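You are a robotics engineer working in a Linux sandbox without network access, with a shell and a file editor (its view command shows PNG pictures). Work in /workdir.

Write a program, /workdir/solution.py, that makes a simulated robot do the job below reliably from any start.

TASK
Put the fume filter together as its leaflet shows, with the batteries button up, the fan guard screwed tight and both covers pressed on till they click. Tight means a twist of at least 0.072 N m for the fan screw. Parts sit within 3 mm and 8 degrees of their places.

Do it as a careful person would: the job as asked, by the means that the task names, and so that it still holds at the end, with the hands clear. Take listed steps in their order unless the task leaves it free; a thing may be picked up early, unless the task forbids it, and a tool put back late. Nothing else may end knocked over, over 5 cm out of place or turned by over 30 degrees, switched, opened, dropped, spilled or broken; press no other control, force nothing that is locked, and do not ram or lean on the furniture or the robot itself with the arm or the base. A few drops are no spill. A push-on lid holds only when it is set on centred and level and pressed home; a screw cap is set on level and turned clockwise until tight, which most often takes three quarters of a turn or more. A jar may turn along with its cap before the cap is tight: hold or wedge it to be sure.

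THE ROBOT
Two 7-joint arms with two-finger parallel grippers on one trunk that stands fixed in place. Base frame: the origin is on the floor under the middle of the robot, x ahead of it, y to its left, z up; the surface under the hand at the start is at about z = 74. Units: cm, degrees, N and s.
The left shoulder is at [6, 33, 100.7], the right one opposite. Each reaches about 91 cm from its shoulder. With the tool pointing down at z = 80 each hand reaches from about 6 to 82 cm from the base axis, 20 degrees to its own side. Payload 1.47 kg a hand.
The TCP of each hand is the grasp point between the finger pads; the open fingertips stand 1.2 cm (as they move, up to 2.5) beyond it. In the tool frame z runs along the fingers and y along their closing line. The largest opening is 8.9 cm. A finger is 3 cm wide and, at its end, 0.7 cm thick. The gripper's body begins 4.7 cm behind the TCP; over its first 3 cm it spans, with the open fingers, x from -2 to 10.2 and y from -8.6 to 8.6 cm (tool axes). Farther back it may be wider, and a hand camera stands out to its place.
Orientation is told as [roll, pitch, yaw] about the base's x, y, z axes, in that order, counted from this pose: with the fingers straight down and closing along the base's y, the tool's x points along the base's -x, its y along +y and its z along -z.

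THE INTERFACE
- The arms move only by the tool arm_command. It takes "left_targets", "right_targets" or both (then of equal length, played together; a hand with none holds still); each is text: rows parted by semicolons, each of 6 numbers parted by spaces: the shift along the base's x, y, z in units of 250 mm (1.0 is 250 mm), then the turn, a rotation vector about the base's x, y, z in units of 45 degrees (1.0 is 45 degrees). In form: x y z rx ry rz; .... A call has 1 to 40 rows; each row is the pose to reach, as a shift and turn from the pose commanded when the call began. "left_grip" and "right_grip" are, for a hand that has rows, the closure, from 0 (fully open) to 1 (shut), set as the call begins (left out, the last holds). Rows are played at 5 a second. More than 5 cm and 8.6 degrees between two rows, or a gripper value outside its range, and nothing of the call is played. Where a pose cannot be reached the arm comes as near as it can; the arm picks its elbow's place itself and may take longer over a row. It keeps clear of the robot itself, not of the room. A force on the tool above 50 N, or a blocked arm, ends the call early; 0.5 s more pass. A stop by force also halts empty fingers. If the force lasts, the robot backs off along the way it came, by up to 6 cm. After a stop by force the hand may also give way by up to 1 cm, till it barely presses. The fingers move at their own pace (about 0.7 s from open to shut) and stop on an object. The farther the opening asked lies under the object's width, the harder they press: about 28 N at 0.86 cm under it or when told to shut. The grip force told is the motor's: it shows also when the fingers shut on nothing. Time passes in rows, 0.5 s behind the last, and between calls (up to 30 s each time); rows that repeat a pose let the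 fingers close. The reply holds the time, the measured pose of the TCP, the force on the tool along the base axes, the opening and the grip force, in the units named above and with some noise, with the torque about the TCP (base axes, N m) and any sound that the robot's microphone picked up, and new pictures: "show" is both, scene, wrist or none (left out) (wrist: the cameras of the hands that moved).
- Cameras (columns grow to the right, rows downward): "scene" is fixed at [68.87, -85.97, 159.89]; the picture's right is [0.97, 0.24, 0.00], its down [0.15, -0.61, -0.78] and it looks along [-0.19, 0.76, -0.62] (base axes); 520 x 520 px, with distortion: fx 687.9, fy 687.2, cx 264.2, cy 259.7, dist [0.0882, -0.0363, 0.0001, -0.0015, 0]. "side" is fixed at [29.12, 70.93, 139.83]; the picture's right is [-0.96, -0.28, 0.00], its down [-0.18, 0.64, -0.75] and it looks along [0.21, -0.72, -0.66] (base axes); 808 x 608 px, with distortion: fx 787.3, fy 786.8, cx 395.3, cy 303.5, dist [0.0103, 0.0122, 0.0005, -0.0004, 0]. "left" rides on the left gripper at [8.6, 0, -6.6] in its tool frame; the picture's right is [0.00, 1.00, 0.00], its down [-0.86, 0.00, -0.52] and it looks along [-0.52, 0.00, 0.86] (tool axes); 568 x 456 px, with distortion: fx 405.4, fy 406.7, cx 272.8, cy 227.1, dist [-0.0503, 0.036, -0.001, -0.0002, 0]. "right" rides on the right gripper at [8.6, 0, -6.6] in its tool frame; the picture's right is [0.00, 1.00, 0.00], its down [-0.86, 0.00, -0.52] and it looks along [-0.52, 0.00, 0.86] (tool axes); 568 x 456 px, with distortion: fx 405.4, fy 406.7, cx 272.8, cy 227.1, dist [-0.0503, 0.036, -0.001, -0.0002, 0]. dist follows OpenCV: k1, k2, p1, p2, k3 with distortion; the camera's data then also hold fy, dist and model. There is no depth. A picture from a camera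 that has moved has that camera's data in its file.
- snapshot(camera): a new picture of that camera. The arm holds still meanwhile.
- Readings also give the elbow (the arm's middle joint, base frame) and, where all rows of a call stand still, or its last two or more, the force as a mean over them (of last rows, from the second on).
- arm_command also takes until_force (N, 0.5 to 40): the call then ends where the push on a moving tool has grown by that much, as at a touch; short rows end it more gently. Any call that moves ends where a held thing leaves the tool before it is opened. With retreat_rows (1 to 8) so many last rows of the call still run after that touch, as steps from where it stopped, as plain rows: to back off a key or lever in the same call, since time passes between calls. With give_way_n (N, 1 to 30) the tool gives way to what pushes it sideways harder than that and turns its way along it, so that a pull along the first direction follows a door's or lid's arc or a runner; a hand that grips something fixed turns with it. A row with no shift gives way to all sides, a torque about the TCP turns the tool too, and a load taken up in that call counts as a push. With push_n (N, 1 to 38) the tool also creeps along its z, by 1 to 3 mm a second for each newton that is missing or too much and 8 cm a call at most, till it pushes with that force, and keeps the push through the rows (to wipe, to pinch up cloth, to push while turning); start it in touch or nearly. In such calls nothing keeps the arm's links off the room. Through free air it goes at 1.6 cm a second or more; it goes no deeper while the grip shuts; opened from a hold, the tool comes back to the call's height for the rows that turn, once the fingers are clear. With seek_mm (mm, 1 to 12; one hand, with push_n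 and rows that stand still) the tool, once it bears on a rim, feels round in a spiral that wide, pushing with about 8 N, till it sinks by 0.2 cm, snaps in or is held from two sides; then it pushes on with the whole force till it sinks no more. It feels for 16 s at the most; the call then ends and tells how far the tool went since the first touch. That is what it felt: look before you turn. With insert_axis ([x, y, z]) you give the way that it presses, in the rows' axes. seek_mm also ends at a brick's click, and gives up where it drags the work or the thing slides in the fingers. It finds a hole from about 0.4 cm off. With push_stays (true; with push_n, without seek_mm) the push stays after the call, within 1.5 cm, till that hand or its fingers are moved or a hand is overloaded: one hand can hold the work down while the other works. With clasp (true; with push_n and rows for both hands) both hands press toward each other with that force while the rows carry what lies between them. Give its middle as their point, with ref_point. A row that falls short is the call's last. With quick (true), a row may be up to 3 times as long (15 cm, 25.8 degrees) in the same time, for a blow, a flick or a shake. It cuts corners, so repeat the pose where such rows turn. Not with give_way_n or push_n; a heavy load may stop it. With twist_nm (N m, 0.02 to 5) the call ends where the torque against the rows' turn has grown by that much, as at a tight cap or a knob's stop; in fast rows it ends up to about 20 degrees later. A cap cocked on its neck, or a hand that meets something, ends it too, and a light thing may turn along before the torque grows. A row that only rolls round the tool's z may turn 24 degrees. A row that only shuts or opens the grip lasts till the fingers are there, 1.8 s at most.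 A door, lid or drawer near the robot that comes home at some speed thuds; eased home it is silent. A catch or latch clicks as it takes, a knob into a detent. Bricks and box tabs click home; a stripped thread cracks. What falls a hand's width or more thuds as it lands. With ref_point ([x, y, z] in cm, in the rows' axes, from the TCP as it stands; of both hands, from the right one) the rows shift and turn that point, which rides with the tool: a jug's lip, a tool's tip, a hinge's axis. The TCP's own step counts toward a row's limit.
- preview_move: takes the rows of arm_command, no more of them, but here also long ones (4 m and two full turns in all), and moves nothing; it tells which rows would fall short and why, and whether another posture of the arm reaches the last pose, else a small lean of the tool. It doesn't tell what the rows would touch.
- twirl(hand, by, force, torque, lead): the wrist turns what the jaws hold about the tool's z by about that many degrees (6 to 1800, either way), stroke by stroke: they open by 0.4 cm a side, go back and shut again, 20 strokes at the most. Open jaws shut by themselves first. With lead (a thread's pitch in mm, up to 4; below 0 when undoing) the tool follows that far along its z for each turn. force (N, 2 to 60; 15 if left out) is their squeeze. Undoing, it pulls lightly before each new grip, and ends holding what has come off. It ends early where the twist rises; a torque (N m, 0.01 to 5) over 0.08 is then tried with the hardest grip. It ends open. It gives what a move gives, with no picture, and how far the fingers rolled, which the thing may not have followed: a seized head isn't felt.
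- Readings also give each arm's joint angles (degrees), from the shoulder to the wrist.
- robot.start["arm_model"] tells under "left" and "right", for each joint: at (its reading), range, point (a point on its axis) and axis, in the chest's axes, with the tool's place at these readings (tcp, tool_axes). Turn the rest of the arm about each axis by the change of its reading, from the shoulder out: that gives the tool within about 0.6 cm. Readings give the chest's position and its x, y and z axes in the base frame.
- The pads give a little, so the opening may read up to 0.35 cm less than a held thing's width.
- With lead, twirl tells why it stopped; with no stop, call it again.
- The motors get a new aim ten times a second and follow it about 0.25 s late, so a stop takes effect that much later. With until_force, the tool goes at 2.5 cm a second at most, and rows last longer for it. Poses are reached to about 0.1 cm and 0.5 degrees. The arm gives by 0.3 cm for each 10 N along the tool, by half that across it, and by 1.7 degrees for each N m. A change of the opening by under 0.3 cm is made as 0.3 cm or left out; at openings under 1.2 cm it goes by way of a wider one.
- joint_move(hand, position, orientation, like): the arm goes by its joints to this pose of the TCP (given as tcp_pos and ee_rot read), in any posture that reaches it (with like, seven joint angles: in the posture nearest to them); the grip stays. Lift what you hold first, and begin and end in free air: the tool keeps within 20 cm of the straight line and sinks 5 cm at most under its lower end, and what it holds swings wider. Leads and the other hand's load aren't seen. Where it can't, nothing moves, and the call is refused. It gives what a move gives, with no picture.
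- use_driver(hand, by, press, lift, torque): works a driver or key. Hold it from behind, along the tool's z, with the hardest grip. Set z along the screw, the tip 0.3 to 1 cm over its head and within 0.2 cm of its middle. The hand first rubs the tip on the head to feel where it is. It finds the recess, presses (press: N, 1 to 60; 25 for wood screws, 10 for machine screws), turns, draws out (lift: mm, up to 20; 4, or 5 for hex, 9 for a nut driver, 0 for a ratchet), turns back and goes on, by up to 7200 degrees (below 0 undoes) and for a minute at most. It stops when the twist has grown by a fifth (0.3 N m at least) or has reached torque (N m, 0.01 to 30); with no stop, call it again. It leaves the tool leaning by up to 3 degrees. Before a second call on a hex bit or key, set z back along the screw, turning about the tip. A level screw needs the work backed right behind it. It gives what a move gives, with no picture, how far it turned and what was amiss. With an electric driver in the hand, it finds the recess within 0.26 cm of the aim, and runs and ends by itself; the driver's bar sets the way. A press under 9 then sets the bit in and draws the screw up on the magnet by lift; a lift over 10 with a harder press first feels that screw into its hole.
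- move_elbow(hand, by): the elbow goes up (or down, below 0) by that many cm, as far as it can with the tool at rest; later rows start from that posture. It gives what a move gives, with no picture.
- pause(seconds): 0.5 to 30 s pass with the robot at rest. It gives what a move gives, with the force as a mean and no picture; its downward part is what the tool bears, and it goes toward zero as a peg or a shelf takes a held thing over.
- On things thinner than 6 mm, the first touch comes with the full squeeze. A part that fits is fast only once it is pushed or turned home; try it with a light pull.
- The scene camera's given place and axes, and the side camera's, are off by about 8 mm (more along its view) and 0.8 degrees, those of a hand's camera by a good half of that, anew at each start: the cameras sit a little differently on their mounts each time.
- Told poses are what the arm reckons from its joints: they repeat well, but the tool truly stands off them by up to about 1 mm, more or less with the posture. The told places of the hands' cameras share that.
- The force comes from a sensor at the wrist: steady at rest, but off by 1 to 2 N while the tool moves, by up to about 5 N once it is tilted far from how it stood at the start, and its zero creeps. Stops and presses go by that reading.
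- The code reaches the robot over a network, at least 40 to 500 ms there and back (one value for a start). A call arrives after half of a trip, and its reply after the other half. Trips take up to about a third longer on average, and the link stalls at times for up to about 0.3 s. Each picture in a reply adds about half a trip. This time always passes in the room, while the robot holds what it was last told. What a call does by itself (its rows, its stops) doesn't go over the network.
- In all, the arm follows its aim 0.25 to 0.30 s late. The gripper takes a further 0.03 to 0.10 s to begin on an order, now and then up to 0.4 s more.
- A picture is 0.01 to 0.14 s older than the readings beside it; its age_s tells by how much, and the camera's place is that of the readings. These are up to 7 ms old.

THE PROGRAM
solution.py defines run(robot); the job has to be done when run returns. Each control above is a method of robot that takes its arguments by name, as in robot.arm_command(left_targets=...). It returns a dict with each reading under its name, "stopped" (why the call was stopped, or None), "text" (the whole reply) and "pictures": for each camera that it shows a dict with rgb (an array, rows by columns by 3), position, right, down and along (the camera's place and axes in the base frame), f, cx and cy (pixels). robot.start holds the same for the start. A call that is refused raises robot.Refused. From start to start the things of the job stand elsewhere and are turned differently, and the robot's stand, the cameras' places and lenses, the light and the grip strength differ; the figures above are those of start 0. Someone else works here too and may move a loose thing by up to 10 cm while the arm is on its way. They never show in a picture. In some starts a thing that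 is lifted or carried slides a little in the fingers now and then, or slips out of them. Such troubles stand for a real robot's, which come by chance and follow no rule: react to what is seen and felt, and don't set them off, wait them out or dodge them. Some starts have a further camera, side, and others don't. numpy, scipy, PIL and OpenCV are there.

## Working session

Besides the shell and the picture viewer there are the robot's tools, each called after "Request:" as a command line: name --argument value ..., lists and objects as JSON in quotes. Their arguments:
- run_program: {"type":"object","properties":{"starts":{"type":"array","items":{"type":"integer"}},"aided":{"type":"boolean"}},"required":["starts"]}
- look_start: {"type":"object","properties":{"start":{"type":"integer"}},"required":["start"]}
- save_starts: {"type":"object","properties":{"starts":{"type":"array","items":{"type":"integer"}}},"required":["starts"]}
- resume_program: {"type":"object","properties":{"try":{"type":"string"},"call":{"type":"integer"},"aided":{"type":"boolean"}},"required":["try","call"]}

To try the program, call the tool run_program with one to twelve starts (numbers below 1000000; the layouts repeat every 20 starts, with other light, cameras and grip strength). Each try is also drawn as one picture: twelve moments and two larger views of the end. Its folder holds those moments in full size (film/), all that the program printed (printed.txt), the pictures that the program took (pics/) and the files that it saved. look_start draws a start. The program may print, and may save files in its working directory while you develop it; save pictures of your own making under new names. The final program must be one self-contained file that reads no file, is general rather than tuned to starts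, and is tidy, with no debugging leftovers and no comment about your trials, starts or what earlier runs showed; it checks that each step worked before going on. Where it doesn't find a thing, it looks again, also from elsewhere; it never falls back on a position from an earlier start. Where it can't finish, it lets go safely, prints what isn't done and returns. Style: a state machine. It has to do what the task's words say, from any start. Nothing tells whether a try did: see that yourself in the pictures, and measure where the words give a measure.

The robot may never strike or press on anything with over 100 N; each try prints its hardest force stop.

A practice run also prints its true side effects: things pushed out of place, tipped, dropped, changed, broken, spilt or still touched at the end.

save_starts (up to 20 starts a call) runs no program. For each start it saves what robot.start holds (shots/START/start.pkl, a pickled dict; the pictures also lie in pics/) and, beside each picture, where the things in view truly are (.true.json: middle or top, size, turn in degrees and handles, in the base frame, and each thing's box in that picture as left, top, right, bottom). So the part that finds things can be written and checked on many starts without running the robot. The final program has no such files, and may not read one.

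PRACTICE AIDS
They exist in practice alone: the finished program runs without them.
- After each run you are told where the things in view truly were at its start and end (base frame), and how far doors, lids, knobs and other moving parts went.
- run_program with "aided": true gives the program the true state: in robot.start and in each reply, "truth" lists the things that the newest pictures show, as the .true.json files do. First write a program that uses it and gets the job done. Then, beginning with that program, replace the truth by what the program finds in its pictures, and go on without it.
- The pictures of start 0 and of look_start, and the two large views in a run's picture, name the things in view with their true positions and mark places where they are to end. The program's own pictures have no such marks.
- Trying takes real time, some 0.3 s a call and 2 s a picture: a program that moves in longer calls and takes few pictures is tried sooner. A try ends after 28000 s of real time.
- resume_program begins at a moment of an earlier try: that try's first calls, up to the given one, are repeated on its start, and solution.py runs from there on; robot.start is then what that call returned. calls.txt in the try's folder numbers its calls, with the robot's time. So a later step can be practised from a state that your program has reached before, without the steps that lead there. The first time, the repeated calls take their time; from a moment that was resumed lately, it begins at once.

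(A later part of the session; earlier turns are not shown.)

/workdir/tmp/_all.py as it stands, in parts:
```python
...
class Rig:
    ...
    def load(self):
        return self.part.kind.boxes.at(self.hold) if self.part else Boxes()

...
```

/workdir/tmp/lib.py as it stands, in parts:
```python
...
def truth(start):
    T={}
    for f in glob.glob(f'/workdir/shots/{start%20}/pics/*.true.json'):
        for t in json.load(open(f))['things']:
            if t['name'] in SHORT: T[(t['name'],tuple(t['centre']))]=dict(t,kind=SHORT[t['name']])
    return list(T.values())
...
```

```bash
cd /workdir/tmp; python3 - <<'EOF'
import pickle,numpy as np
D=pickle.load(open('s1.pkl','rb'))+pickle.load(open('s2.pkl','rb'))
for x in D:
    if (x[3] and (x[7]>0.4 or x[5]<0.45)) or (not x[3] and x[7]<0.9): print(*[round(v,2) if isinstance(v,float) else v for v in x])
EOF
./lg 056_start116 330 420 n | head -70
```

```text
056_start107 259 2 True 1 0.71 True 0.46 42 1.0 0.15
056_start107 612 2 True 1 0.69 True 0.91 14 0.96 0.09
056_start113 654 4 True 1 0.41 True 0.01 36 0.56956476 0.06
056_start113 718 4 True 1 0.41 True 0.01 40 0.5046769 0.09
056_start113 961 3 True 1 0.4 False 0.0 27 0.44884688 0.44
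056_start113 32 2 False 4 0.31 False 0.78 85 0.52986515 0.43
056_start114 311 2 True 1 0.39 False 0.61 42 0.61596024 0.43
056_start114 337 2 True 1 0.43 True 0.5 23 0.6090721 0.05
056_start114 483 2 True 1 0.41 True 0.86 21 0.7109552 0.13
056_start114 643 2 True 1 0.51 False 0.79 19 0.6557968 0.34
056_start114 890 0 True 1 0.56 True 0.41 16 0.71794873 0.04
056_start114 890 2 True 1 0.51 False 0.43 14 0.81263226 0.31
055_start21 181 2 True 1 0.71 True 0.43 44 0.9782609 0.06
055_start21 299 0 True 1 0.5 True 0.42 15 0.7196095 0.06
055_start21 982 3 True 1 0.45 True 0.03 41 0.57891357 0.12
055_start21 1125 4 True 1 0.0 True 0.0 0 0.0 0.0
055_start21 1191 4 True 1 0.56 True 0.5 2 0.0 0.05
055_start21 32 1 False 4 0.2 False 0.9 39 0.23357743 0.3
055_start23 250 3 False 4 0.46 False 0.0 0 0.6744128 0.81
055_start23 449 4 True 4 0.43 True 0.01 125 0.5512488 0.07
055_start23 479 3 True 1 0.42 True 0.01 41 0.47201598 0.04
055_start23 479 4 True 1 0.4 True 0.0 40 0.5242774 0.06
055_start25 110 0 False 4 0.19 False 0.89 35 0.20972146 0.62
055_start25 525 0 True 1 0.56 True 0.53 15 0.71889126 0.03
055_start25 836 0 True 1 0.64 True 0.6 15 0.7692308 0.04
055_start25 836 3 True 1 0.45 False 0.0 42 0.5050596 0.41
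056_start112 251 2 True 1 0.71 True 0.9 21 1.0 0.05
056_start112 273 1 True 1 0.71 True 0.47 15 0.9230769 0.03
056_start116 191 1 False 4 0.18 False 0.84 38 0.2158277 0.72
056_start116 401 4 True 4 0.43 True 0.01 107 0.56203514 0.04
056_start116 299 0 True 1 0.66 True 0.43 10 0.93200725 0.07
056_start116 390 3 True 1 0.53 True 0.78 50 0.78316355 0.13
056_start116 548 3 True 1 0.34 True 0.41 41 0.51329726 0.21
056_start116 31 2 False 4 0.39 False 0.77 86 0.59781474 0.71
056_start116 31 3 False 4 0.23 True 0.73 150 0.28997025 0.18
056_start116 31 4 False 4 0.33 True 0.79 98 0.4231167 0.09
055_start22 104 2 False 4 0.27 False 0.72 100 0.42189398 0.57
055_start22 104 3 False 4 0.35 False 0.74 115 0.4806458 0.56
055_start22 996 3 True 4 0.18 True 0.0 0 0.0 0.01
055_start22 996 4 True 4 0.12 True 0.0 0 0.0 0.03
055_start24 94 0 False 4 0.21 True 0.0 0 0.15050419 0.02
055_start24 156 1 False 4 0.19 False 0.0 0 0.1500115 0.48
055_start24 328 3 False 1 0.38 True 0.82 49 0.5234169 0.21
055_start24 350 1 True 1 0.63 True 0.44 15 0.7948718 0.05
055_start24 700 3 True 1 0.32 False 0.0 27 0.548366 0.42
055_start24 32 4 False 4 0.4 False 0.85 48 0.48414394 0.59
055_start26 256 2 True 1 0.58 True 0.48 42 0.8043478 0.1
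055_start26 32 2 False 4 0.28 False 0.76 85 0.45075154 0.31
055_start26 32 3 False 4 0.38 True 0.8 143 0.42510974 0.19
sight [0.01 0. 0.01 0. 0. 1.06] 0.42
at take [ 0.11 -0. 0.01 0.2 0.29 -0.16]
== FIT @333 yellow filter setbacks=1 cpu=145 wall=1409
hold yellow filter [-0.08 -0.01 3.54] [-0.29 -0.25 0.26] [ 0.05 -0.01 0.01] 0.8 208
housing [ 0.02 -0.02 0. 0. 0. 0.06] 0.81 292
aimed [ 0.01 0. 3.84 -0.12 0.21 -0.28]
lowered [-0.05 -0.02 1.03 -0.32 -0.19 -0.29]
== CHECK @346 yellow filter setbacks=1 cpu=145 wall=1438
housing [ 0. -0.01 0. -0. -0. -0.11] 0.86 439
seated? [-0.02 0.02 0.03 -0.22 0.21 0.33] 0.75
== PLAN @347 carbon cartridge setbacks=0 cpu=145 wall=1439
plan carbon cartridge right FIT tilt 0 w 4.6 6.4 cost 1.72 [-15.69 -16.45 -1.01 -0.05 0.09 88.53] [-2.5 0. -0.6 0. 0. 0. ]
== TAKE @347 carbon cartridge setbacks=0 cpu=146 wall=1439
sight [-0.02 -0.1 0. -0. -0. 0.73] 0.82
sight [ 0.05 -0.01 -0. -0. -0. 0.04] 0.62
at take [-0.03 -0.01 -0.08 -0. 0.01 -0.28]
== FIT @355 carbon cartridge setbacks=0 cpu=146 wall=1452
DROP carbon cartridge [-3.38 -1.21 6.33 -0.2 0.11 14.88]
TROUBLE the part has left the fingers
== RECOVER @357 carbon cartridge setbacks=1 cpu=146 wall=1457
== LOCATE @358 carbon cartridge setbacks=1 cpu=146 wall=1459
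housing [ 0.03 0.03 -0. -0. -0. 0.02] 0.85 1768
seated? [ 0.04 0.07 -0.28 -0.23 -0.64 -0.13] 0.43
== PLAN @367 carbon cartridge setbacks=0 cpu=147 wall=1474
plan carbon cartridge left FIT tilt 0 w 4.6 6.4 cost 2.51 [ 4.97 7.73 -1.02 -0.07 -0.1 -140.56] [ -0.3 0. -0.6 -0. 0. 180. ]
== TAKE @367 carbon cartridge setbacks=0 cpu=147 wall=1474
sight [ 0.02 0.05 -0. 0. 0. -0.46] 0.76
sight [-0.04 -0.03 -0. 0. -0. -0.1 ] 0.55
at take [ 0.01 -0.04 0.02 0.05 0.02 0.23]
== FIT @377 carbon cartridge setbacks=0 cpu=147 wall=1494
slid? 0.77 0.79
hold carbon cartridge [-0.38 -0.01 3.54] [ 0.11 1.01 -0.03] [ 0.03 -0.01 0.02] 0.67 216
housing [-0.02 0. 0. -0. -0. -0.07] 0.99 140
aimed [-0.03 -0.07 3.75 -0.27 -0.21 0.14]
lowered [-0.01 -0.06 0.18 0.13 -0.01 0.14]
== CHECK @389 carbon cartridge setbacks=0 cpu=149 wall=1525
housing [ 0. -0.01 0. 0. 0. 0.06] 0.75 414
seated? [ 0.03 0.03 -0.01 -0.17 -1.93 0.47] 0.55
== PLAN @390 fan setbacks=0 cpu=149 wall=1526
plan fan left FIT tilt 0 w 5.0 6.8 cost 1.24 [ 15.67 5.54 -2.91 -0.08 -0.08 -116.28] [5.5 0. 0.7 0. 0. 0. ]
== TAKE @390 fan setbacks=0 cpu=149 wall=1526
sight [ 0.05 0.06 -0.01 0. 0. 0.36] 0.82
sight [-0.01 -0.01 -0.01 0.01 -0. 0.01] 0.68
at take [ 0.02 -0.01 0.04 0.26 0.05 -0.25]
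== FIT @398 fan setbacks=0 cpu=149 wall=1538
DROP fan [ 6.38 0.49 4.53 0.16 -0.14 -14.35]
TROUBLE the part has left the fingers
== RECOVER @400 fan setbacks=1 cpu=149 wall=1545
== LOCATE @401 fan setbacks=1 cpu=149 wall=1546
housing [-0.04 0.04 0. 0. 0. 0.05] 0.57 1803
seated? [-0.22 0.16 0.14 1.15 -0.9 -0.51] 0.16
inspect fan (([ 7.79 1.4 1.13 3.58 2.99 145.2 ]) (0.47))
TRUE True fan off 0.2 tilt 4 mine 3 [7.7 1.3 1.2]
== PLAN @418 fan setbacks=1 cpu=172 wall=1606
plan fan left FIT tilt 0 w 5.0 6.8 cost 1.35 [ 7.79 1.4 1.13 -2.29 2.74 -34.73] [ 5.5 -0. 0.7 0. 0. 0. ]
FORCED DRAG fan True
drag plan left [ 7.79 1.4 1.13 3.58 2.99 145.2 ] [ 6.65 -1.38 1.13 3.58 2.99 145.2 ]
== DRAG @418 fan setbacks=1 cpu=178 wall=1614
```

```bash
cd /workdir/tmp; cat ed.py; ./lg 056_start116 418 470 | head -64;  ./lg 056_start116 552 632 | cut -c1-170
```

```text
def sub(f,a,b,n=1):
    p='/workdir/src/'+f; s=open(p).read(); assert s.count(a)>=1,(f,a); open(p,'w').write(s.replace(a,b,n))
def between(f,a,z,b):
    """replace from the start of a up to (not including) z"""
    p='/workdir/src/'+f; s=open(p).read(); i=s.index(a); j=s.index(z,i+1) if z else len(s); open(p,'w').write(s[:i]+b+s[j:])
 #418 look left
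inspect fan (([ 7.79 1.4 1.13 3.58 2.99 145.2 ]) (0.47))
TRUE True fan off 0.2 tilt 4 mine 3 [7.7 1.3 1.2]
== PLAN @418 fan setbacks=1 cpu=172 wall=1606
plan fan left FIT tilt 0 w 5.0 6.8 cost 1.35 [ 7.79 1.4 1.13 -2.29 2.74 -34.73] [ 5.5 -0. 0.7 0. 0. 0. ]
FORCED DRAG fan True
drag plan left [ 7.79 1.4 1.13 3.58 2.99 145.2 ] [ 6.65 -1.38 1.13 3.58 2.99 145.2 ]
== DRAG @418 fan setbacks=1 cpu=178 wall=1614
 #419 l n=1 {'grip': 1.0} p=[46.45 -8.75 89.55] r=[-0.2 10.1 179.8] f=[0.0 0.2 0.0] w=0.0
 #420 l joint_mov n=1 p=[46.25 -8.25 89.41] r=[-0.3 0.2 179.6] f=[0.0 0.2 0.0] w=0.0
 #421 look left
sight [ 0.01 -0. -0.04 2.42 -0.89 -0.51] 0.65
 #422 l n=6 {uf: 4} p=[46.25 -8.33 83.51] r=[-2.4 0.7 179.5] f=[-0.2 0.2 -0.3] w=0.0
 #423 l n=9 {uf: 2} p=[46.27 -8.37 82.36] r=[-2.4 0.7 179.5] f=[-0.1 0.0 0.9] w=0.0 row 9: TOUCH
 #424 l n=1 {uf: 2} p=[46.19 -8.33 82.34] r=[-2.5 1.4 179.0] f=[-0.3 -0.3 1.1] w=0.0
 #425 l n=3 {'push_n': 2} p=[46.18 -8.32 82.34] r=[-2.5 1.4 179.0] f=[-0.5 0.3 2.6] w=0.0
 #426 l n=11 {'push_n': 2} p=[43.47 -7.14 81.95] r=[-2.6 1.3 179.0] f=[-0.1 0.2 0.3] w=0.0
 #427 l n=1 p=[43.49 -7.12 83.99] r=[-2.5 1.4 179.0] f=[-0.1 0.5 0.1] w=0.0
 #428 l n=1 {'grip': 0.0} p=[43.48 -7.13 84.01] r=[-2.5 1.4 179.0] f=[0.3 0.3 0.1] w=8.88
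== LOCATE @428 fan setbacks=1.5 cpu=178 wall=1657
 #429 l joint_mov n=1 p=[45.28 -7.92 89.44] r=[0.1 -0.2 -0.3] f=[0.0 0.1 -0.1] w=8.88
 #430 look left
 #431 l joint_mov n=1 p=[46.46 -9.05 89.45] r=[0.0 -0.3 90.0] f=[0.0 0.0 0.3] w=8.88
 #432 look left
 #433 l joint_mov n=1 p=[46.54 -1.21 86.92] r=[-0.3 49.8 89.6] f=[0.6 0.2 0.1] w=8.88
 #434 look left
 #435 l joint_mov n=1 p=[45.96 -7.93 89.5] r=[-0.1 10.0 179.7] f=[0.1 -0.2 -0.1] w=8.88
 #436 look left
housing [-0. 0. 0. 0. 0. 0.01] 0.59 1768
seated? [-0.08 0.11 -0.66 -0.29 -0.35 0.41] 0.16
 #437 l joint_mov n=1 p=[45.28 -9.62 89.46] r=[0.3 -0.1 0.0] f=[-0.1 0.1 0.3] w=8.88
 #438 look left
 #439 l joint_mov n=1 p=[46.48 -10.87 89.45] r=[0.0 -0.2 89.8] f=[0.0 0.2 -0.3] w=8.88
 #440 look left
 #441 l joint_mov n=1 p=[46.53 -2.91 86.89] r=[0.3 49.8 90.1] f=[0.9 0.3 0.1] w=8.88
 #442 look left
 #443 l joint_mov n=1 p=[45.99 -9.63 89.55] r=[0.1 10.2 179.7] f=[-0.2 0.2 0.0] w=8.88
 #444 look left
inspect fan (([ 8.19 0.99 1.07 4.26 2.68 147.2 ]) (0.38))
TRUE False fan off 1.3 tilt 4 mine 6 [8.2 0.9 1.2]
 #445 l joint_mov n=1 p=[38.59 -9.63 100.62] r=[0.0 -0.2 -0.2] f=[0.0 0.2 0.0] w=8.88
 #446 look left
 #447 l joint_mov n=1 p=[46.49 -17.51 100.61] r=[-0.1 -0.2 89.8] f=[-0.3 0.1 0.2] w=8.88
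 #448 look left
 #449 l joint_mov n=1 p=[46.47 1.26 99.2] r=[-0.4 49.9 89.5] f=[0.5 0.1 -0.1] w=8.88
 #450 look left
 #451 l joint_mov n=1 p=[50.64 -9.61 101.67] r=[-0.1 10.2 179.7] f=[-0.2 0.2 0.0] w=8.88
 #452 look left
inspect fan (([ 8.18 1.08 1.09 -0.1 0. -32.76]) (0.41))
 #453 l joint_mov n=1 p=[46.31 -10.57 89.14] r=[-0.1 -0.2 -0.1] f=[-0.2 0.0 -0.1] w=8.88
 #454 look left
 #455 l joint_mov n=1 p=[47.57 -11.76 89.14] r=[0.0 -0.2 90.0] f=[0.0 0.1 0.0] w=8.88
 #456 look left
 #457 l joint_mov n=1 p=[47.58 -3.86 86.59] r=[-0.4 49.8 89.6] f=[0.7 0.2 0.0] w=8.88
 #458 look left
 #459 l joint_mov n=1 p=[47.03 -10.55 89.22] r=[-0.1 9.8 179.7] f=[-0.4 0.0 -0.1] w=8.88
 #460 look left
inspect fan (([ 8.18 1. 1.08 -1.82 3.06 -32.68]) (0.37))
TRUE False fan off 0.2 tilt 4 mine 0 [8.2 0.9 1.2]
== SURVEY @460 fan setbacks=1.5 cpu=253 wall=1838
 #461 l joint_mov n=1 p=[46.17 -0.39 92.66] r=[-0.1 4.8 -0.4] f=[0.1 0.2 0.2] w=8.88
 #462 look left
 #463 l joint_mov n=1 p=[46.32 13.47 92.63] r=[-0.1 4.9 -0.3] f=[0.3 0.1 -0.2] w=8.88
 #464 look left
 #552 r n=7 {uf: 4} p=[57.98 -31.85 77.24] r=[8.5 -5.8 117.2] f=[0.4 0.1 0.3] w=7.4
 #553 look right
sight [-0.01 -0.01 0.07 -0.28 0.1 0.04] 0.86
 #554 r n=1 {uf: 4} p=[58.15 -31.78 76.96] r=[8.4 -5.8 116.7] f=[0.8 0.1 0.4] w=7.4
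at take [ 0.01 -0.11 -0.1 0.24 -0.27 0.26]
 #555 r n=1 {'grip': 0.471} p=[58.14 -31.81 76.92] r=[8.4 -5.8 116.7] f=[0.6 0.1 0.2] w=5.6
 #556 r n=2 p=[58.08 -31.81 79.97] r=[8.4 -5.8 116.7] f=[0.2 0.2 -0.1] w=5.6
== FIT @556 fan guard setbacks=0 cpu=398 wall=2293
 #557 r n=10 p=[49.59 -14.35 84.93] r=[4.5 -5.0 137.9] f=[0.3 0.3 0.0] w=5.6
 #558 r n=3 {'grip': 0.303} p=[48.11 -11.16 85.31] r=[1.7 -3.1 159.2] f=[0.1 0.0 0.4] w=6.2
DROP fan guard [ 8.69 1.42 4.98 -3.2 -1.16 -20.98]
TROUBLE the part has left the fingers
== RECOVER @558 fan guard setbacks=1 cpu=398 wall=2298
 #559 r n=1 {'grip': 0.0} p=[48.13 -11.15 85.31] r=[1.7 -3.2 159.1] f=[0.4 0.0 0.3] w=8.88
== LOCATE @559 fan guard setbacks=1 cpu=398 wall=2299
 #560 r joint_mov n=1 p=[45.39 -8.06 89.82] r=[-0.2 0.1 0.1] f=[0.4 0.1 0.5] w=8.88
 #561 look right
 #562 r joint_mov n=1 p=[46.57 -6.84 89.82] r=[-0.3 -0.1 -90.1] f=[0.3 0.2 0.5] w=8.88
 #563 look right
 #564 r joint_mov n=1 p=[46.59 -14.73 87.28] r=[-0.1 49.8 -90.0] f=[1.4 0.5 -0.1] w=8.88
 #565 look right
 #566 r joint_mov n=1 p=[46.32 -11.3 88.62] r=[-19.8 7.7 -135.6] f=[0.9 0.0 0.1] w=8.88
 #567 r joint_mov n=1 p=[46.12 -8.0 89.84] r=[0.1 9.8 -180.0] f=[0.8 0.5 1.0] w=8.88
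 #568 look right
housing [-0.01 0.04 -0. 0. 0. 0.11] 0.67 2449
seated? [-0.06 -0.04 -0.44 -2.79 0.77 0.48] 0.27
 #569 r joint_mov n=1 p=[46.94 -11.21 89.14] r=[0.1 0.0 0.2] f=[0.5 0.2 0.4] w=8.88
 #570 look right
 #571 r joint_mov n=1 p=[48.09 -10.02 89.09] r=[-0.2 -0.1 -90.0] f=[0.4 0.2 0.5] w=8.88
 #572 look right
 #573 r joint_mov n=1 p=[48.06 -17.9 86.61] r=[-0.2 49.8 -90.4] f=[1.8 0.6 0.1] w=8.88
 #574 look right
 #575 r joint_mov n=1 p=[47.82 -14.66 87.81] r=[-20.5 9.5 -133.8] f=[1.0 0.3 0.0] w=8.88
 #576 r joint_mov n=1 p=[47.55 -11.07 89.14] r=[0.0 10.0 179.9] f=[0.7 0.5 0.6] w=8.88
 #577 look right
inspect fan guard (([ 12.98 1.59 -2.8 11.51 -0.8 167.41]) (0.82))
 #578 r joint_mov n=1 p=[47.1 -15.55 85.32] r=[0.2 -0.1 -0.2] f=[0.4 0.5 0.5] w=8.88
 #579 look right
 #580 r joint_mov n=1 p=[48.3 -14.34 85.33] r=[0.0 -0.2 -90.1] f=[0.5 0.2 0.3] w=8.88
 #581 look right
 #582 r joint_mov n=1 p=[48.24 -18.03 84.95] r=[-12.3 18.8 -91.8] f=[0.9 0.0 -0.2] w=8.88
 #583 r joint_mov n=1 p=[48.31 -22.78 84.64] r=[-0.2 50.1 -90.1] f=[1.7 0.2 0.1] w=8.88
 #584 look right
 #585 r joint_mov n=1 p=[48.1 -19.3 85.02] r=[-19.5 7.5 -135.4] f=[0.8 0.0 0.1] w=8.88
 #586 r joint_mov n=1 p=[47.75 -15.42 85.34] r=[0.2 10.0 -179.8] f=[0.5 0.6 0.8] w=8.88
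 #587 look right
inspect fan guard (([ 13. 1.6 -2.82 11.46 -1.46 167.66]) (0.78))
TRUE True fan guard off 0.2 tilt 7 mine 8 [12.9 1.5 -2.7]
== PLAN @587 fan guard setbacks=1 cpu=406 wall=2354
== REVIEW @587 fan guard setbacks=1 cpu=406 wall=2354
 #588 r joint_mov n=1 p=[45.49 -7.99 88.8] r=[0.1 -0.1 -0.1] f=[0.5 0.2 0.5] w=8.88
 #589 look right
 #590 r joint_mov n=1 p=[46.63 -6.79 88.77] r=[-0.1 -0.2 -90.2] f=[0.5 0.4 0.3] w=8.88
 #591 look right
 #592 r joint_mov n=1 p=[46.63 -14.65 86.22] r=[0.0 50.1 -89.8] f=[2.1 0.4 0.1] w=8.88
 #593 look right
 #594 r joint_mov n=1 p=[46.42 -11.32 87.57] r=[-19.8 7.5 -135.6] f=[1.0 0.1 -0.2] w=8.88
 #595 r joint_mov n=1 p=[46.13 -7.98 88.81] r=[0.2 10.0 -179.9] f=[0.5 0.4 0.7] w=8.88
 #596 look right
housing [-0.01 -0.02 -0. 0. 0. 0.02] 0.62 2625
seated? [-0.03 0.01 -0. 0.01 0.94 -0.02] 0.59
== PLAN @596 fan guard setbacks=1 cpu=407 wall=2370
plan fan guard left FIT tilt 0 w 7.4 8.9 cost 1.88 [ 13. 1.6 -2.82 11.46 -1.46 167.66] [ 5.5 -0. 1.28 0. 0. 180. ]
== TAKE @596 fan guard setbacks=1 cpu=407 wall=2370
 #597 r joint_mov n=1 p=[27.99 -50.02 104.98] r=[0.1 0.0 -59.8] f=[0.5 0.4 0.5] w=8.88
 #598 l n=1 {'grip': 0.0} p=[28.04 50.11 105.05] r=[0.0 0.0 59.9] f=[-0.4 -0.4 0.1] w=8.88
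 #599 l joint_mov n=1 p=[37.56 18.13 94.6] r=[3.3 -2.5 69.0] f=[-0.4 -0.3 0.2] w=8.88
 #600 l joint_mov n=1 p=[47.9 -16.37 83.34] r=[-0.2 -8.0 78.2] f=[-0.4 -0.1 0.3] w=8.88
 #601 look left
sight [ 0.04 0.02 0.01 -0.54 0.26 0.18] 0.95
 #602 l n=7 {uf: 4} p=[48.08 -15.5 77.41] r=[-0.4 -7.4 78.2] f=[-0.5 -0.5 -0.3] w=8.88
 #603 look left
sight [-0.05 -0.04 0.01 -0.44 -0.08 -0.13] 0.79
 #604 l n=2 {uf: 4} p=[48.13 -15.52 76.84] r=[-0.3 -6.9 78.7] f=[-0.5 -0.2 0.0] w=8.88
at take [-0. -0.05 0.06 -0.12 0.06 -0.4 ]
 #605 l n=1 {'grip': 0.269} p=[48.16 -15.51 76.93] r=[-0.3 -6.9 78.7] f=[-0.5 -0.2 0.2] w=7.36
 #606 l n=2 p=[48.14 -15.5 79.89] r=[-0.3 -6.9 78.7] f=[-0.5 -0.3 -0.3] w=7.36
== FIT @606 fan guard setbacks=1 cpu=408 wall=2390
 #607 l n=6 p=[46.68 -7.88 85.52] r=[-0.5 -0.3 90.3] f=[0.8 -0.8 5.1] w=7.36
 #608 look left
 #609 l n=3 {uf: 5} p=[46.64 -7.92 85.52] r=[-0.5 -0.1 90.3] f=[-0.4 -0.4 0.8] w=7.36 row 2: TOUCH
 #610 look left
hold fan guard [0.1 0. 1.33] [-0.14 -1.43 0.21] [0.1 0. 0.04] 0.75 702
housing [-0. -0.03 0. -0. -0. -0.34] 0.54 287
 #611 l n=3 {uf: 4} p=[46.49 -7.91 85.52] r=[-0.2 0.2 90.3] f=[-0.2 -0.2 0.4] w=7.36 row 3: TOUCH
aimed [ 0.08 -0.15 4.54 1.21 0.14 0.23]
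 #612 l n=40 {uf: 3} p=[46.5 -7.99 85.51] r=[-0.2 0.2 90.3] f=[-0.4 -0.3 0.7] w=7.36 row 4: TOUCH
 #613 l n=40 {uf: 3} p=[46.49 -7.96 85.51] r=[-0.2 0.2 90.3] f=[-0.6 -0.4 0.6] w=7.36 row 4: TOUCH
lowered [ 0.08 -0.2 4.53 1.21 0.14 0.23]
 #614 look left
 #615 l n=1 {'push_n': 8 'seek_mm': 2.5} p=[46.7 -7.91 85.49] r=[-0.3 0.5 91.2] f=[-2.1 -1.1 8.5] w=7.36 {'the left tool went since the first touch': [0.15 0.17 0.01]}
sought [ 0.29 -0.16 4.51 0.91 0.05 1.13]
 #616 l n=40 {uf: 3} p=[46.66 -8.03 85.49] r=[-0.3 0.5 90.2] f=[-0.3 -0.4 0.7] w=7.36 row 4: TOUCH
 #617 l n=40 {uf: 3} p=[46.68 -8.04 85.49] r=[-0.3 0.5 90.2] f=[-0.4 -0.3 0.7] w=7.36 row 3: TOUCH
lowered [ 0.27 -0.29 4.51 0.91 0.04 0.13]
 #618 l n=3 p=[46.7 -9.5 84.85] r=[-0.4 1.8 90.2] f=[-1.8 -14.2 25.8] w=7.36
 #619 l n=4 p=[46.43 -6.2 82.65] r=[-0.3 0.5 90.2] f=[-0.7 -0.2 -0.4] w=7.36
TROUBLE the arm was stopped on its way
== RECOVER @619 fan guard setbacks=2 cpu=408 wall=2473
 #620 l n=1 p=[46.4 -6.24 83.39] r=[-0.3 0.6 90.2] f=[-0.3 -0.3 0.0] w=7.36
== SET_DOWN @620 fan guard setbacks=2 cpu=409 wall=2476
 #621 l n=11 p=[31.42 6.78 80.54] r=[-0.1 1.0 90.1] f=[-0.7 -0.3 0.2] w=7.36
 #622 look left
 #623 l n=3 {uf: 5} p=[31.37 6.78 79.16] r=[-0.1 1.0 90.1] f=[-0.6 0.1 1.4] w=7.36 row 3: TOUCH
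 #624 look left
slid? 0.21 0.28
hold fan guard [ 0.47 -0. 1.43] [ 0.04 -0.03 -0.06] [ 0.37 -0. 0.1 ] 0.17 702
 #625 l n=4 {uf: 3} p=[31.38 6.76 79.15] r=[-0.1 1.1 90.0] f=[-0.2 0.0 0.6] w=7.36 row 2: TOUCH
 #626 l n=40 {uf: 2} p=[31.44 6.77 79.15] r=[-0.4 1.4 90.0] f=[0.0 -0.1 0.5] w=7.36 row 3: TOUCH
 #627 l n=40 {uf: 2} p=[31.43 6.74 79.15] r=[-0.4 1.4 90.0] f=[-0.3 -0.1 0.5] w=7.36 row 3: TOUCH
lowered [-0.03 -0.08 2.67 0.01 -0.06 -0.06]
TROUBLE something is in the way
== RECOVER @627 fan guard setbacks=3 cpu=411 wall=2503
 #628 l n=3 p=[31.39 6.8 83.27] r=[-0.5 1.4 90.1] f=[-0.2 -0.2 0.0] w=7.36
== SET_DOWN @628 fan guard setbacks=3 cpu=413 wall=2507
 #629 l n=16 p=[49.4 -23.16 80.46] r=[-0.6 1.3 90.1] f=[-0.2 -0.4 0.2] w=7.36
 #630 look left
 #631 l n=3 {uf: 5} p=[49.37 -23.15 78.01] r=[-0.6 1.3 90.1] f=[-0.5 -0.4 0.2] w=7.36
 #632 look left
slid? 0.21 0.29
hold fan guard [0.44 0.01 1.43] [-0.02 -0.02 -0.03] [0.34 0. 0.1 ] 0.21 702
```

```bash
cd /workdir/tmp; python3 ov.py 220 0.95 056_start116:596,608,610,622,630,632:raw; ./lg 056_start116 632 690 n | cut -c1-150; python3 - <<'EOF'
import pickle
f=open('/workdir/runs/056_start116/truth.pkl','rb')
while True:
    try: n,T=pickle.load(f)
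    except EOFError: break
    if n in (359,361,366,403,561,596,608,610,622,630,632): print(n,[(t['name'][-9:],t['centre'],t.get('tilt')) for t in T if any(k in t['name'] for k in ('carbon','filter fan','guard'))])
EOF
```

```text
slid? 0.21 0.29
hold fan guard [0.44 0.01 1.43] [-0.02 -0.02 -0.03] [0.34 0. 0.1 ] 0.21 702
lowered [-0.03 0.06 0.96 -0.09 0.04 0.04]
TROUBLE something is in the way
== RECOVER @635 fan guard setbacks=4 cpu=415 wall=2534
== SET_DOWN @636 fan guard setbacks=4 cpu=417 wall=2538
slid? 0.24 0.28
hold fan guard [ 0.19 -0.13 1.32] [ 0.11 -0.27 0.07] [ 0.09 -0.13 -0.01] 0.12 702
lowered [ 0.02 -0.03 1. 0.11 -0.16 -0.16]
TROUBLE something is in the way
== RECOVER @643 fan guard setbacks=5 cpu=419 wall=2565
== SET_DOWN @644 fan guard setbacks=5 cpu=420 wall=2569
slid? 0.3 0.28
hold fan guard [ 0.32 -0.08 1.34] [ 0.12 0.07 -0.03] [ 0.22 -0.08 0.01] 0.2 702
lowered [ 0. -0.04 1.08 0.01 -0.06 -0.06]
TROUBLE something is in the way
== RECOVER @651 fan guard setbacks=6 cpu=423 wall=2601
== SET_DOWN @652 fan guard setbacks=6 cpu=430 wall=2612
slid? 0.31 0.3
hold fan guard [ 0.33 -0.08 1.32] [ 0.1 -0.07 -0. ] [ 0.23 -0.08 -0.01] 0.2 702
lowered [-0.06 -0. 1.05 0.21 0.24 -0.07]
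TROUBLE something is in the way
== RECOVER @659 fan guard setbacks=7 cpu=433 wall=2646
== SET_DOWN @660 fan guard setbacks=7 cpu=440 wall=2656
slid? 0.29 0.29
hold fan guard [ 0.32 -0.08 1.33] [ 0.08 -0.01 0.01] [ 0.22 -0.08 0. ] 0.19 702
lowered [ 0.03 -0.06 1.06 -0.19 -0.06 0.34]
TROUBLE something is in the way
== RECOVER @667 fan guard setbacks=8 cpu=442 wall=2689
== SET_DOWN @668 fan guard setbacks=8 cpu=450 wall=2699
slid? 0.3 0.29
hold fan guard [ 0.32 -0.09 1.33] [0.13 0.11 0.04] [ 0.22 -0.09 0. ] 0.18 702
lowered [ 0.01 0.04 1.05 0.11 0.14 -0.17]
TROUBLE something is in the way
== FINISH @675 fan guard setbacks=9 cpu=453 wall=2731
END cpu=453
561 [('cartridge', [46.5, -2.1, 77.9], 0), ('cartridge', [29.1, 5.1, 75.7], 90), ('ilter fan', [46.6, -7.9, 79.2], 0), ('fan guard', [48.2, -15.4, 75.7], 7)]
596 [('cartridge', [46.5, -2.1, 77.9], 0), ('cartridge', [29.1, 5.1, 75.7], 90), ('ilter fan', [46.6, -7.9, 79.2], 0), ('fan guard', [48.2, -15.4, 75.7], 7)]
608 [('cartridge', [46.5, -2.1, 77.9], 0), ('cartridge', [29.1, 5.1, 75.7], 90), ('ilter fan', [44.9, -5.4, 81.4], 85), ('fan guard', [46.8, -8.0, 84.3], 2)]
610 [('cartridge', [46.5, -2.1, 77.9], 0), ('cartridge', [29.1, 5.1, 75.7], 90), ('ilter fan', [44.9, -5.5, 81.4], 84), ('fan guard', [46.7, -8.0, 84.3], 2)]
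622 [('cartridge', [46.5, -2.1, 77.9], 0), ('cartridge', [29.1, 5.1, 75.7], 90), ('ilter fan', [38.9, -0.7, 75.6], 180), ('fan guard', [31.5, 6.2, 79.9], 35)]
630 [('cartridge', [46.5, -2.1, 77.9], 0), ('cartridge', [29.2, 5.0, 75.7], 90), ('ilter fan', [38.9, -0.7, 75.6], 180), ('fan guard', [49.5, -23.7, 79.9], 35)]
632 [('cartridge', [46.5, -2.1, 77.9], 0), ('cartridge', [29.2, 5.0, 75.7], 90), ('ilter fan', [38.9, -0.7, 75.6], 180), ('fan guard', [49.4, -23.7, 77.4], 35)]
```

View /workdir/tmp/m.png

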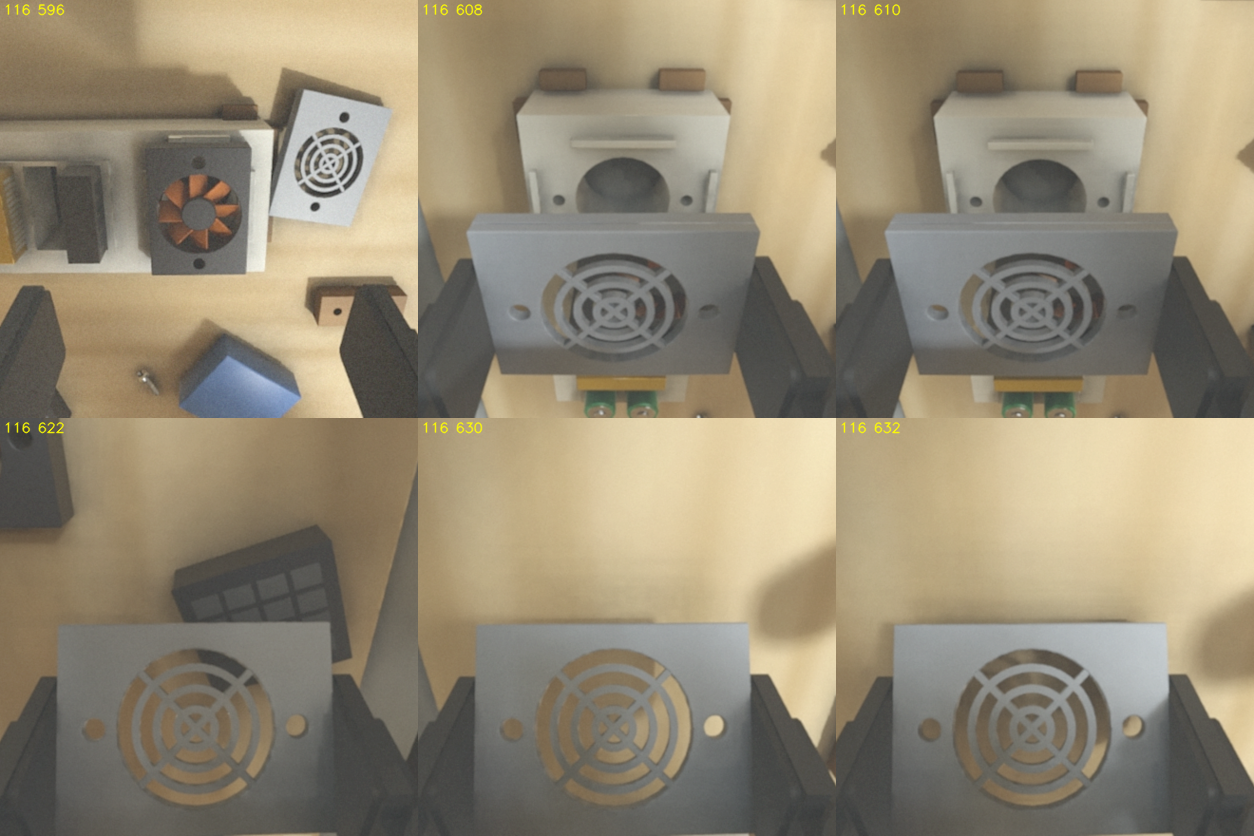

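```bash
cd /workdir/tmp; grep -n "FORCED" ../runs/056_*/log.txt; ./lg 056_start117 228 420 n | grep -v "^hole\|^in rack\|^holder\|^housing" | cut -c1-150 | head -60; python3 - <<'EOF'
import pickle
f=open('/workdir/runs/056_start117/truth.pkl','rb'); last=None
while True:
    try: n,T=pickle.load(f)
    except EOFError: break
    if 225<n<420:
        s=[(t['centre'],t.get('tilt')) for t in T if 'carbon' in t['name']]
        if s!=last and n<260: print(n,s)
        last=s
EOF
```

```text
../runs/056_start107/log.txt:583:FORCED DRAG fan True
../runs/056_start107/log.txt:1088:FORCED DRAG screw True
../runs/056_start112/log.txt:981:FORCED DRAG screw True
../runs/056_start113/log.txt:716:FORCED DRAG carbon cartridge True
../runs/056_start114/log.txt:1073:FORCED DRAG screw True
../runs/056_start116/log.txt:617:FORCED DRAG fan True
../runs/056_start117/log.txt:1108:FORCED DRAG screw True
../runs/056_start117/log.txt:1400:FORCED DRAG screw True
at take [-0.02 0.11 -0.01 0.25 -0.21 0.27]
== FIT @230 carbon cartridge setbacks=0 cpu=97 wall=1169
DROP carbon cartridge [ 0.92 -2.1 6.24 -0.07 -0.11 -21.9 ]
TROUBLE the part has left the fingers
== RECOVER @232 carbon cartridge setbacks=1 cpu=98 wall=1175
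== LOCATE @233 carbon cartridge setbacks=1 cpu=98 wall=1176
seated? [ 0.05 0.13 -0.61 -0.44 -0.61 0.27] 0.48
inspect carbon cartridge (([-0.31 -0.06 2.98 0.03 0.01 1.07]) (0.28))
TRUE False carbon cartridge off 4.5 tilt 0 mine 0 [-2.6 -0. -0.6]
inspect carbon cartridge (([-0.21 -0.08 2.99 0.04 0.01 -0.73]) (0.36))
inspect carbon cartridge (([ 1.64 -9.31 -0.15 1.94 31.64 176.73]) (0.32))
TRUE False carbon cartridge off 4.3 tilt 0 mine 0 [-2.6 -0. -0.6]
== SURVEY @269 carbon cartridge setbacks=1 cpu=134 wall=1288
found carbon cartridge [ -2.4 11.95 -2.82 127.03 -0.83 -125.87] 0.24
inspect carbon cartridge (([-4.56 3.25 2.3 69.41 69.12 69.15]) (0.2))
TRUE False carbon cartridge off 12.1 tilt 0 mine 91 [-2.6 0. -0.6]
found carbon cartridge [ 8.06 -23.31 -1.93 0.03 -0.02 90.37] 0.21
inspect carbon cartridge (([ 21.93 -20.13 -0.97 2.57 19.33 -14.95]) (0.21))
TRUE False carbon cartridge off 14.3 tilt 83 mine 0 [ 1.4 -10.7 -1.9]
found carbon cartridge [17.79 -3.19 -1.01 0.03 -0.02 95.07] 0.2
inspect carbon cartridge (([ 27.17 -5.82 -1.01 -0. 0.05 -149.08]) (0.16))
TRUE False carbon cartridge off 18.1 tilt 83 mine 0 [ 1.4 -10.7 -1.9]
seated? [ 0.02 -0.01 0.27 -0.92 1.98 -0.06] 0.27
TROUBLE the part is not found
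== RECOVER @322 carbon cartridge setbacks=2 cpu=206 wall=1509
== PLAN @323 carbon cartridge setbacks=2 cpu=206 wall=1511
== SURVEY @323 carbon cartridge setbacks=2 cpu=206 wall=1511
found carbon cartridge [ 0.99 -11.03 -0.95 -2.16 42.57 -1.05] 0.3
inspect carbon cartridge (([ 1.32 -10.46 -2.1 -3.61 69.02 -1.29]) (0.24))
TRUE False carbon cartridge off 1.1 tilt 83 mine 43 [ 1.3 -10.7 -1.9]
found carbon cartridge [-10.04 11.19 -1.79 12.08 14.4 -88.81] 0.27
inspect carbon cartridge (([-3.87 3.21 2.29 69.51 68.97 69. ]) (0.27))
TRUE False carbon cartridge off 13.5 tilt 0 mine 17 [-2.6 0. -0.6]
found carbon cartridge [ 16.9 -18.25 -0.38 -3.1 -31.54 -176.8 ] 0.24
inspect carbon cartridge (([ 1. -11.59 -1.9 12.4 66.85 -11.66]) (0.22))
TRUE False carbon cartridge off 17.4 tilt 83 mine 20 [ 1.3 -10.7 -1.9]
seated? [ 0.02 0.08 -0.54 -0.26 -0.42 -0.14] 0.48
TROUBLE the part is not found
== RECOVER @387 carbon cartridge setbacks=3 cpu=276 wall=1731
== PLAN @388 carbon cartridge setbacks=3 cpu=276 wall=1732
== SURVEY @388 carbon cartridge setbacks=3 cpu=276 wall=1732
found carbon cartridge [ 1.34 -10.52 -1.85 57.24 48.66 -71.2 ] 0.35
227 [([32.6, -7.2, 77.5], 0), ([51.5, 5.0, 77.9], 0)]
235 [([40.8, 1.1, 76.6], 83), ([51.5, 5.0, 77.9], 0)]
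```

```bash
cd /workdir/tmp; python3 ov.py 200 0.8 056_start117:388-430:inspect; ./lg 056_start117 388 440 n | cut -c1-150; for x in "107 583" "107 1088" "112 981" "113 716" "114 1073" "117 1108" "117 1400"; do set -- $x; echo "--- $1"; tail -n +$2 ../runs/056_start$1/log.txt | grep -v "^  #\|^hole\|^in rack\|^holder\|^housing\|^guard" | awk '/^== PLAN/{exit} {print}' | grep -v "^== LOC\|^FORCED"| cut -c1-140 | head -9; done
```

```text
== PLAN @388 carbon cartridge setbacks=3 cpu=276 wall=1732
== SURVEY @388 carbon cartridge setbacks=3 cpu=276 wall=1732
housing [-0.01 -0.02 -0. 0. -0. -0.03] 0.79 2661
found carbon cartridge [ 1.34 -10.52 -1.85 57.24 48.66 -71.2 ] 0.35
inspect carbon cartridge (([ 1.48 -10.69 -1.89 67.66 53.7 -59.12]) (0.59))
TRUE True carbon cartridge off 0.1 tilt 83 mine 82 [ 1.4 -10.7 -1.9]
== PLAN @422 carbon cartridge setbacks=3 cpu=302 wall=1830
plan carbon cartridge right SET_DOWN tilt 35 w 4.6 6.4 cost 5.07 [ 1.48 -10.69 -1.89 67.66 53.7 -59.12] [ 15. -18. -1.01 -0. -0. -90. ]
== TAKE @422 carbon cartridge setbacks=3 cpu=303 wall=1833
sight [ 0.01 -0.02 -0.07 -0.26 -0.13 0.25] 0.8
sight [-0.02 0.03 0.08 -0.33 0.49 -0.38] 0.82
at take [-0.05 -0.02 0.01 0.11 0.07 -0.3 ]
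== SET_DOWN @431 carbon cartridge setbacks=3 cpu=303 wall=1861
slid? 0.79 0.8
hold carbon cartridge [-0.54 0.03 2.23] [0.02 0.06 0.01] [0.01 0.03 0.02] 0.67 156
lowered [-0. 0.02 0.04 0.02 -0.23 0.04]
--- 107
drag plan right [ -0.93 -10.3   -2.9   -0.05   0.01  98.08] [  0.21 -13.08  -2.9   -0.05   0.01  98.08]
== DRAG @386 fan setbacks=1 cpu=133 wall=1589
sight [-0.03  0.02  0.    0.   -0.    0.06] 0.77
inspect fan (array([  0.22, -13.18,  -2.89,  -0.05,   0.01,  98.3 ]), np.float64(0.82))
TRUE True fan off 0.1 tilt 0 mine 0 [  0.2 -13.1  -2.9]
--- 107
drag plan right [  9.36 -13.32  -3.24 -57.27  69.29  63.53] [  7.86 -13.31  -3.24 -57.27  69.29  63.53]
== DRAG @696 screw setbacks=1.5 cpu=182 wall=2620
sight [ 0.04 -0.    0.   -0.   -0.   -0.75] 0.91
inspect screw (array([  8.78, -13.21,  -3.24, -60.61,  67.43,  67.23]), np.float64(0.77))
TRUE True screw off 0.1 tilt 83 mine 84 [  8.7 -13.2  -3.3]
--- 112
drag plan right [  9.01 -10.21  -3.24 -64.82  64.82  72.  ] [  7.62 -10.78  -3.24 -64.82  64.82  72.  ]
== DRAG @625 screw setbacks=2.5 cpu=200 wall=2347
sight [0.01 0.04 0.   0.   0.   1.25] 0.98
inspect screw (array([  8.65, -10.23,  -3.24, -65.17,  64.6 ,  72.38]), np.float64(0.87))
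TRUE True screw off 0.1 tilt 84 mine 84 [  8.7 -10.2  -3.3]
--- 113
drag plan left [ -26.86   14.41   -3.29   91.78   35.17 -110.03] [ -26.86   17.41   -3.3    91.78   35.17 -110.03]
== DRAG @486 carbon cartridge setbacks=3 cpu=252 wall=1897
sight [ 0.01  0.05  0.02 -0.15 -0.27 -0.09] 0.62
inspect carbon cartridge (array([-27.05,  15.54,  -3.73, -31.33,  86.01,  31.25]), np.float64(0.59))
TRUE True carbon cartridge off 0.1 tilt 90 mine 90 [-27.1  15.5  -3.7]
--- 114
drag plan left [ 13.99  -3.32  -3.24 -28.15  80.56  31.11] [ 12.93  -4.39  -3.24 -28.15  80.56  31.11]
== DRAG @688 screw setbacks=1 cpu=202 wall=2426
sight [-0.05  0.05  0.    0.   -0.   -2.25] 1.03
inspect screw (array([ 13.71,  -3.52,  -3.24, -25.97,  81.07,  28.68]), np.float64(0.75))
TRUE True screw off 0.1 tilt 84 mine 84 [13.6 -3.5 -3.3]
--- 117
drag plan right [ 16.06  -5.81  -3.24  32.65  79.4  -36.21] [ 15.48  -4.43  -3.24  32.65  79.4  -36.21]
== DRAG @739 screw setbacks=2.5 cpu=399 wall=2642
sight [ 0.   -0.06  0.   -0.   -0.   -2.  ] 0.62
inspect screw (array([  17.82,   -6.63,   -3.24, -108.63,   21.01,  120.68]), np.float64(0.57))
TRUE True screw off 2.1 tilt 84 mine 84 [16.  -5.6 -3.3]
--- 117
drag plan left [ 16.23  -5.4   -3.24  21.55  82.02 -23.88] [ 15.65  -4.01  -3.24  21.55  82.02 -23.88]
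== DRAG @915 screw setbacks=1.5 cpu=478 wall=3145
sight [-0.06  0.02  0.    0.    0.   -2.  ] 0.45
inspect screw (array([ 16.3 ,  -5.25,  -3.24,  18.81,  82.5 , -20.84]), np.float64(0.59))
TRUE True screw off 0.2 tilt 83 mine 84 [16.2 -5.3 -3.3]
```

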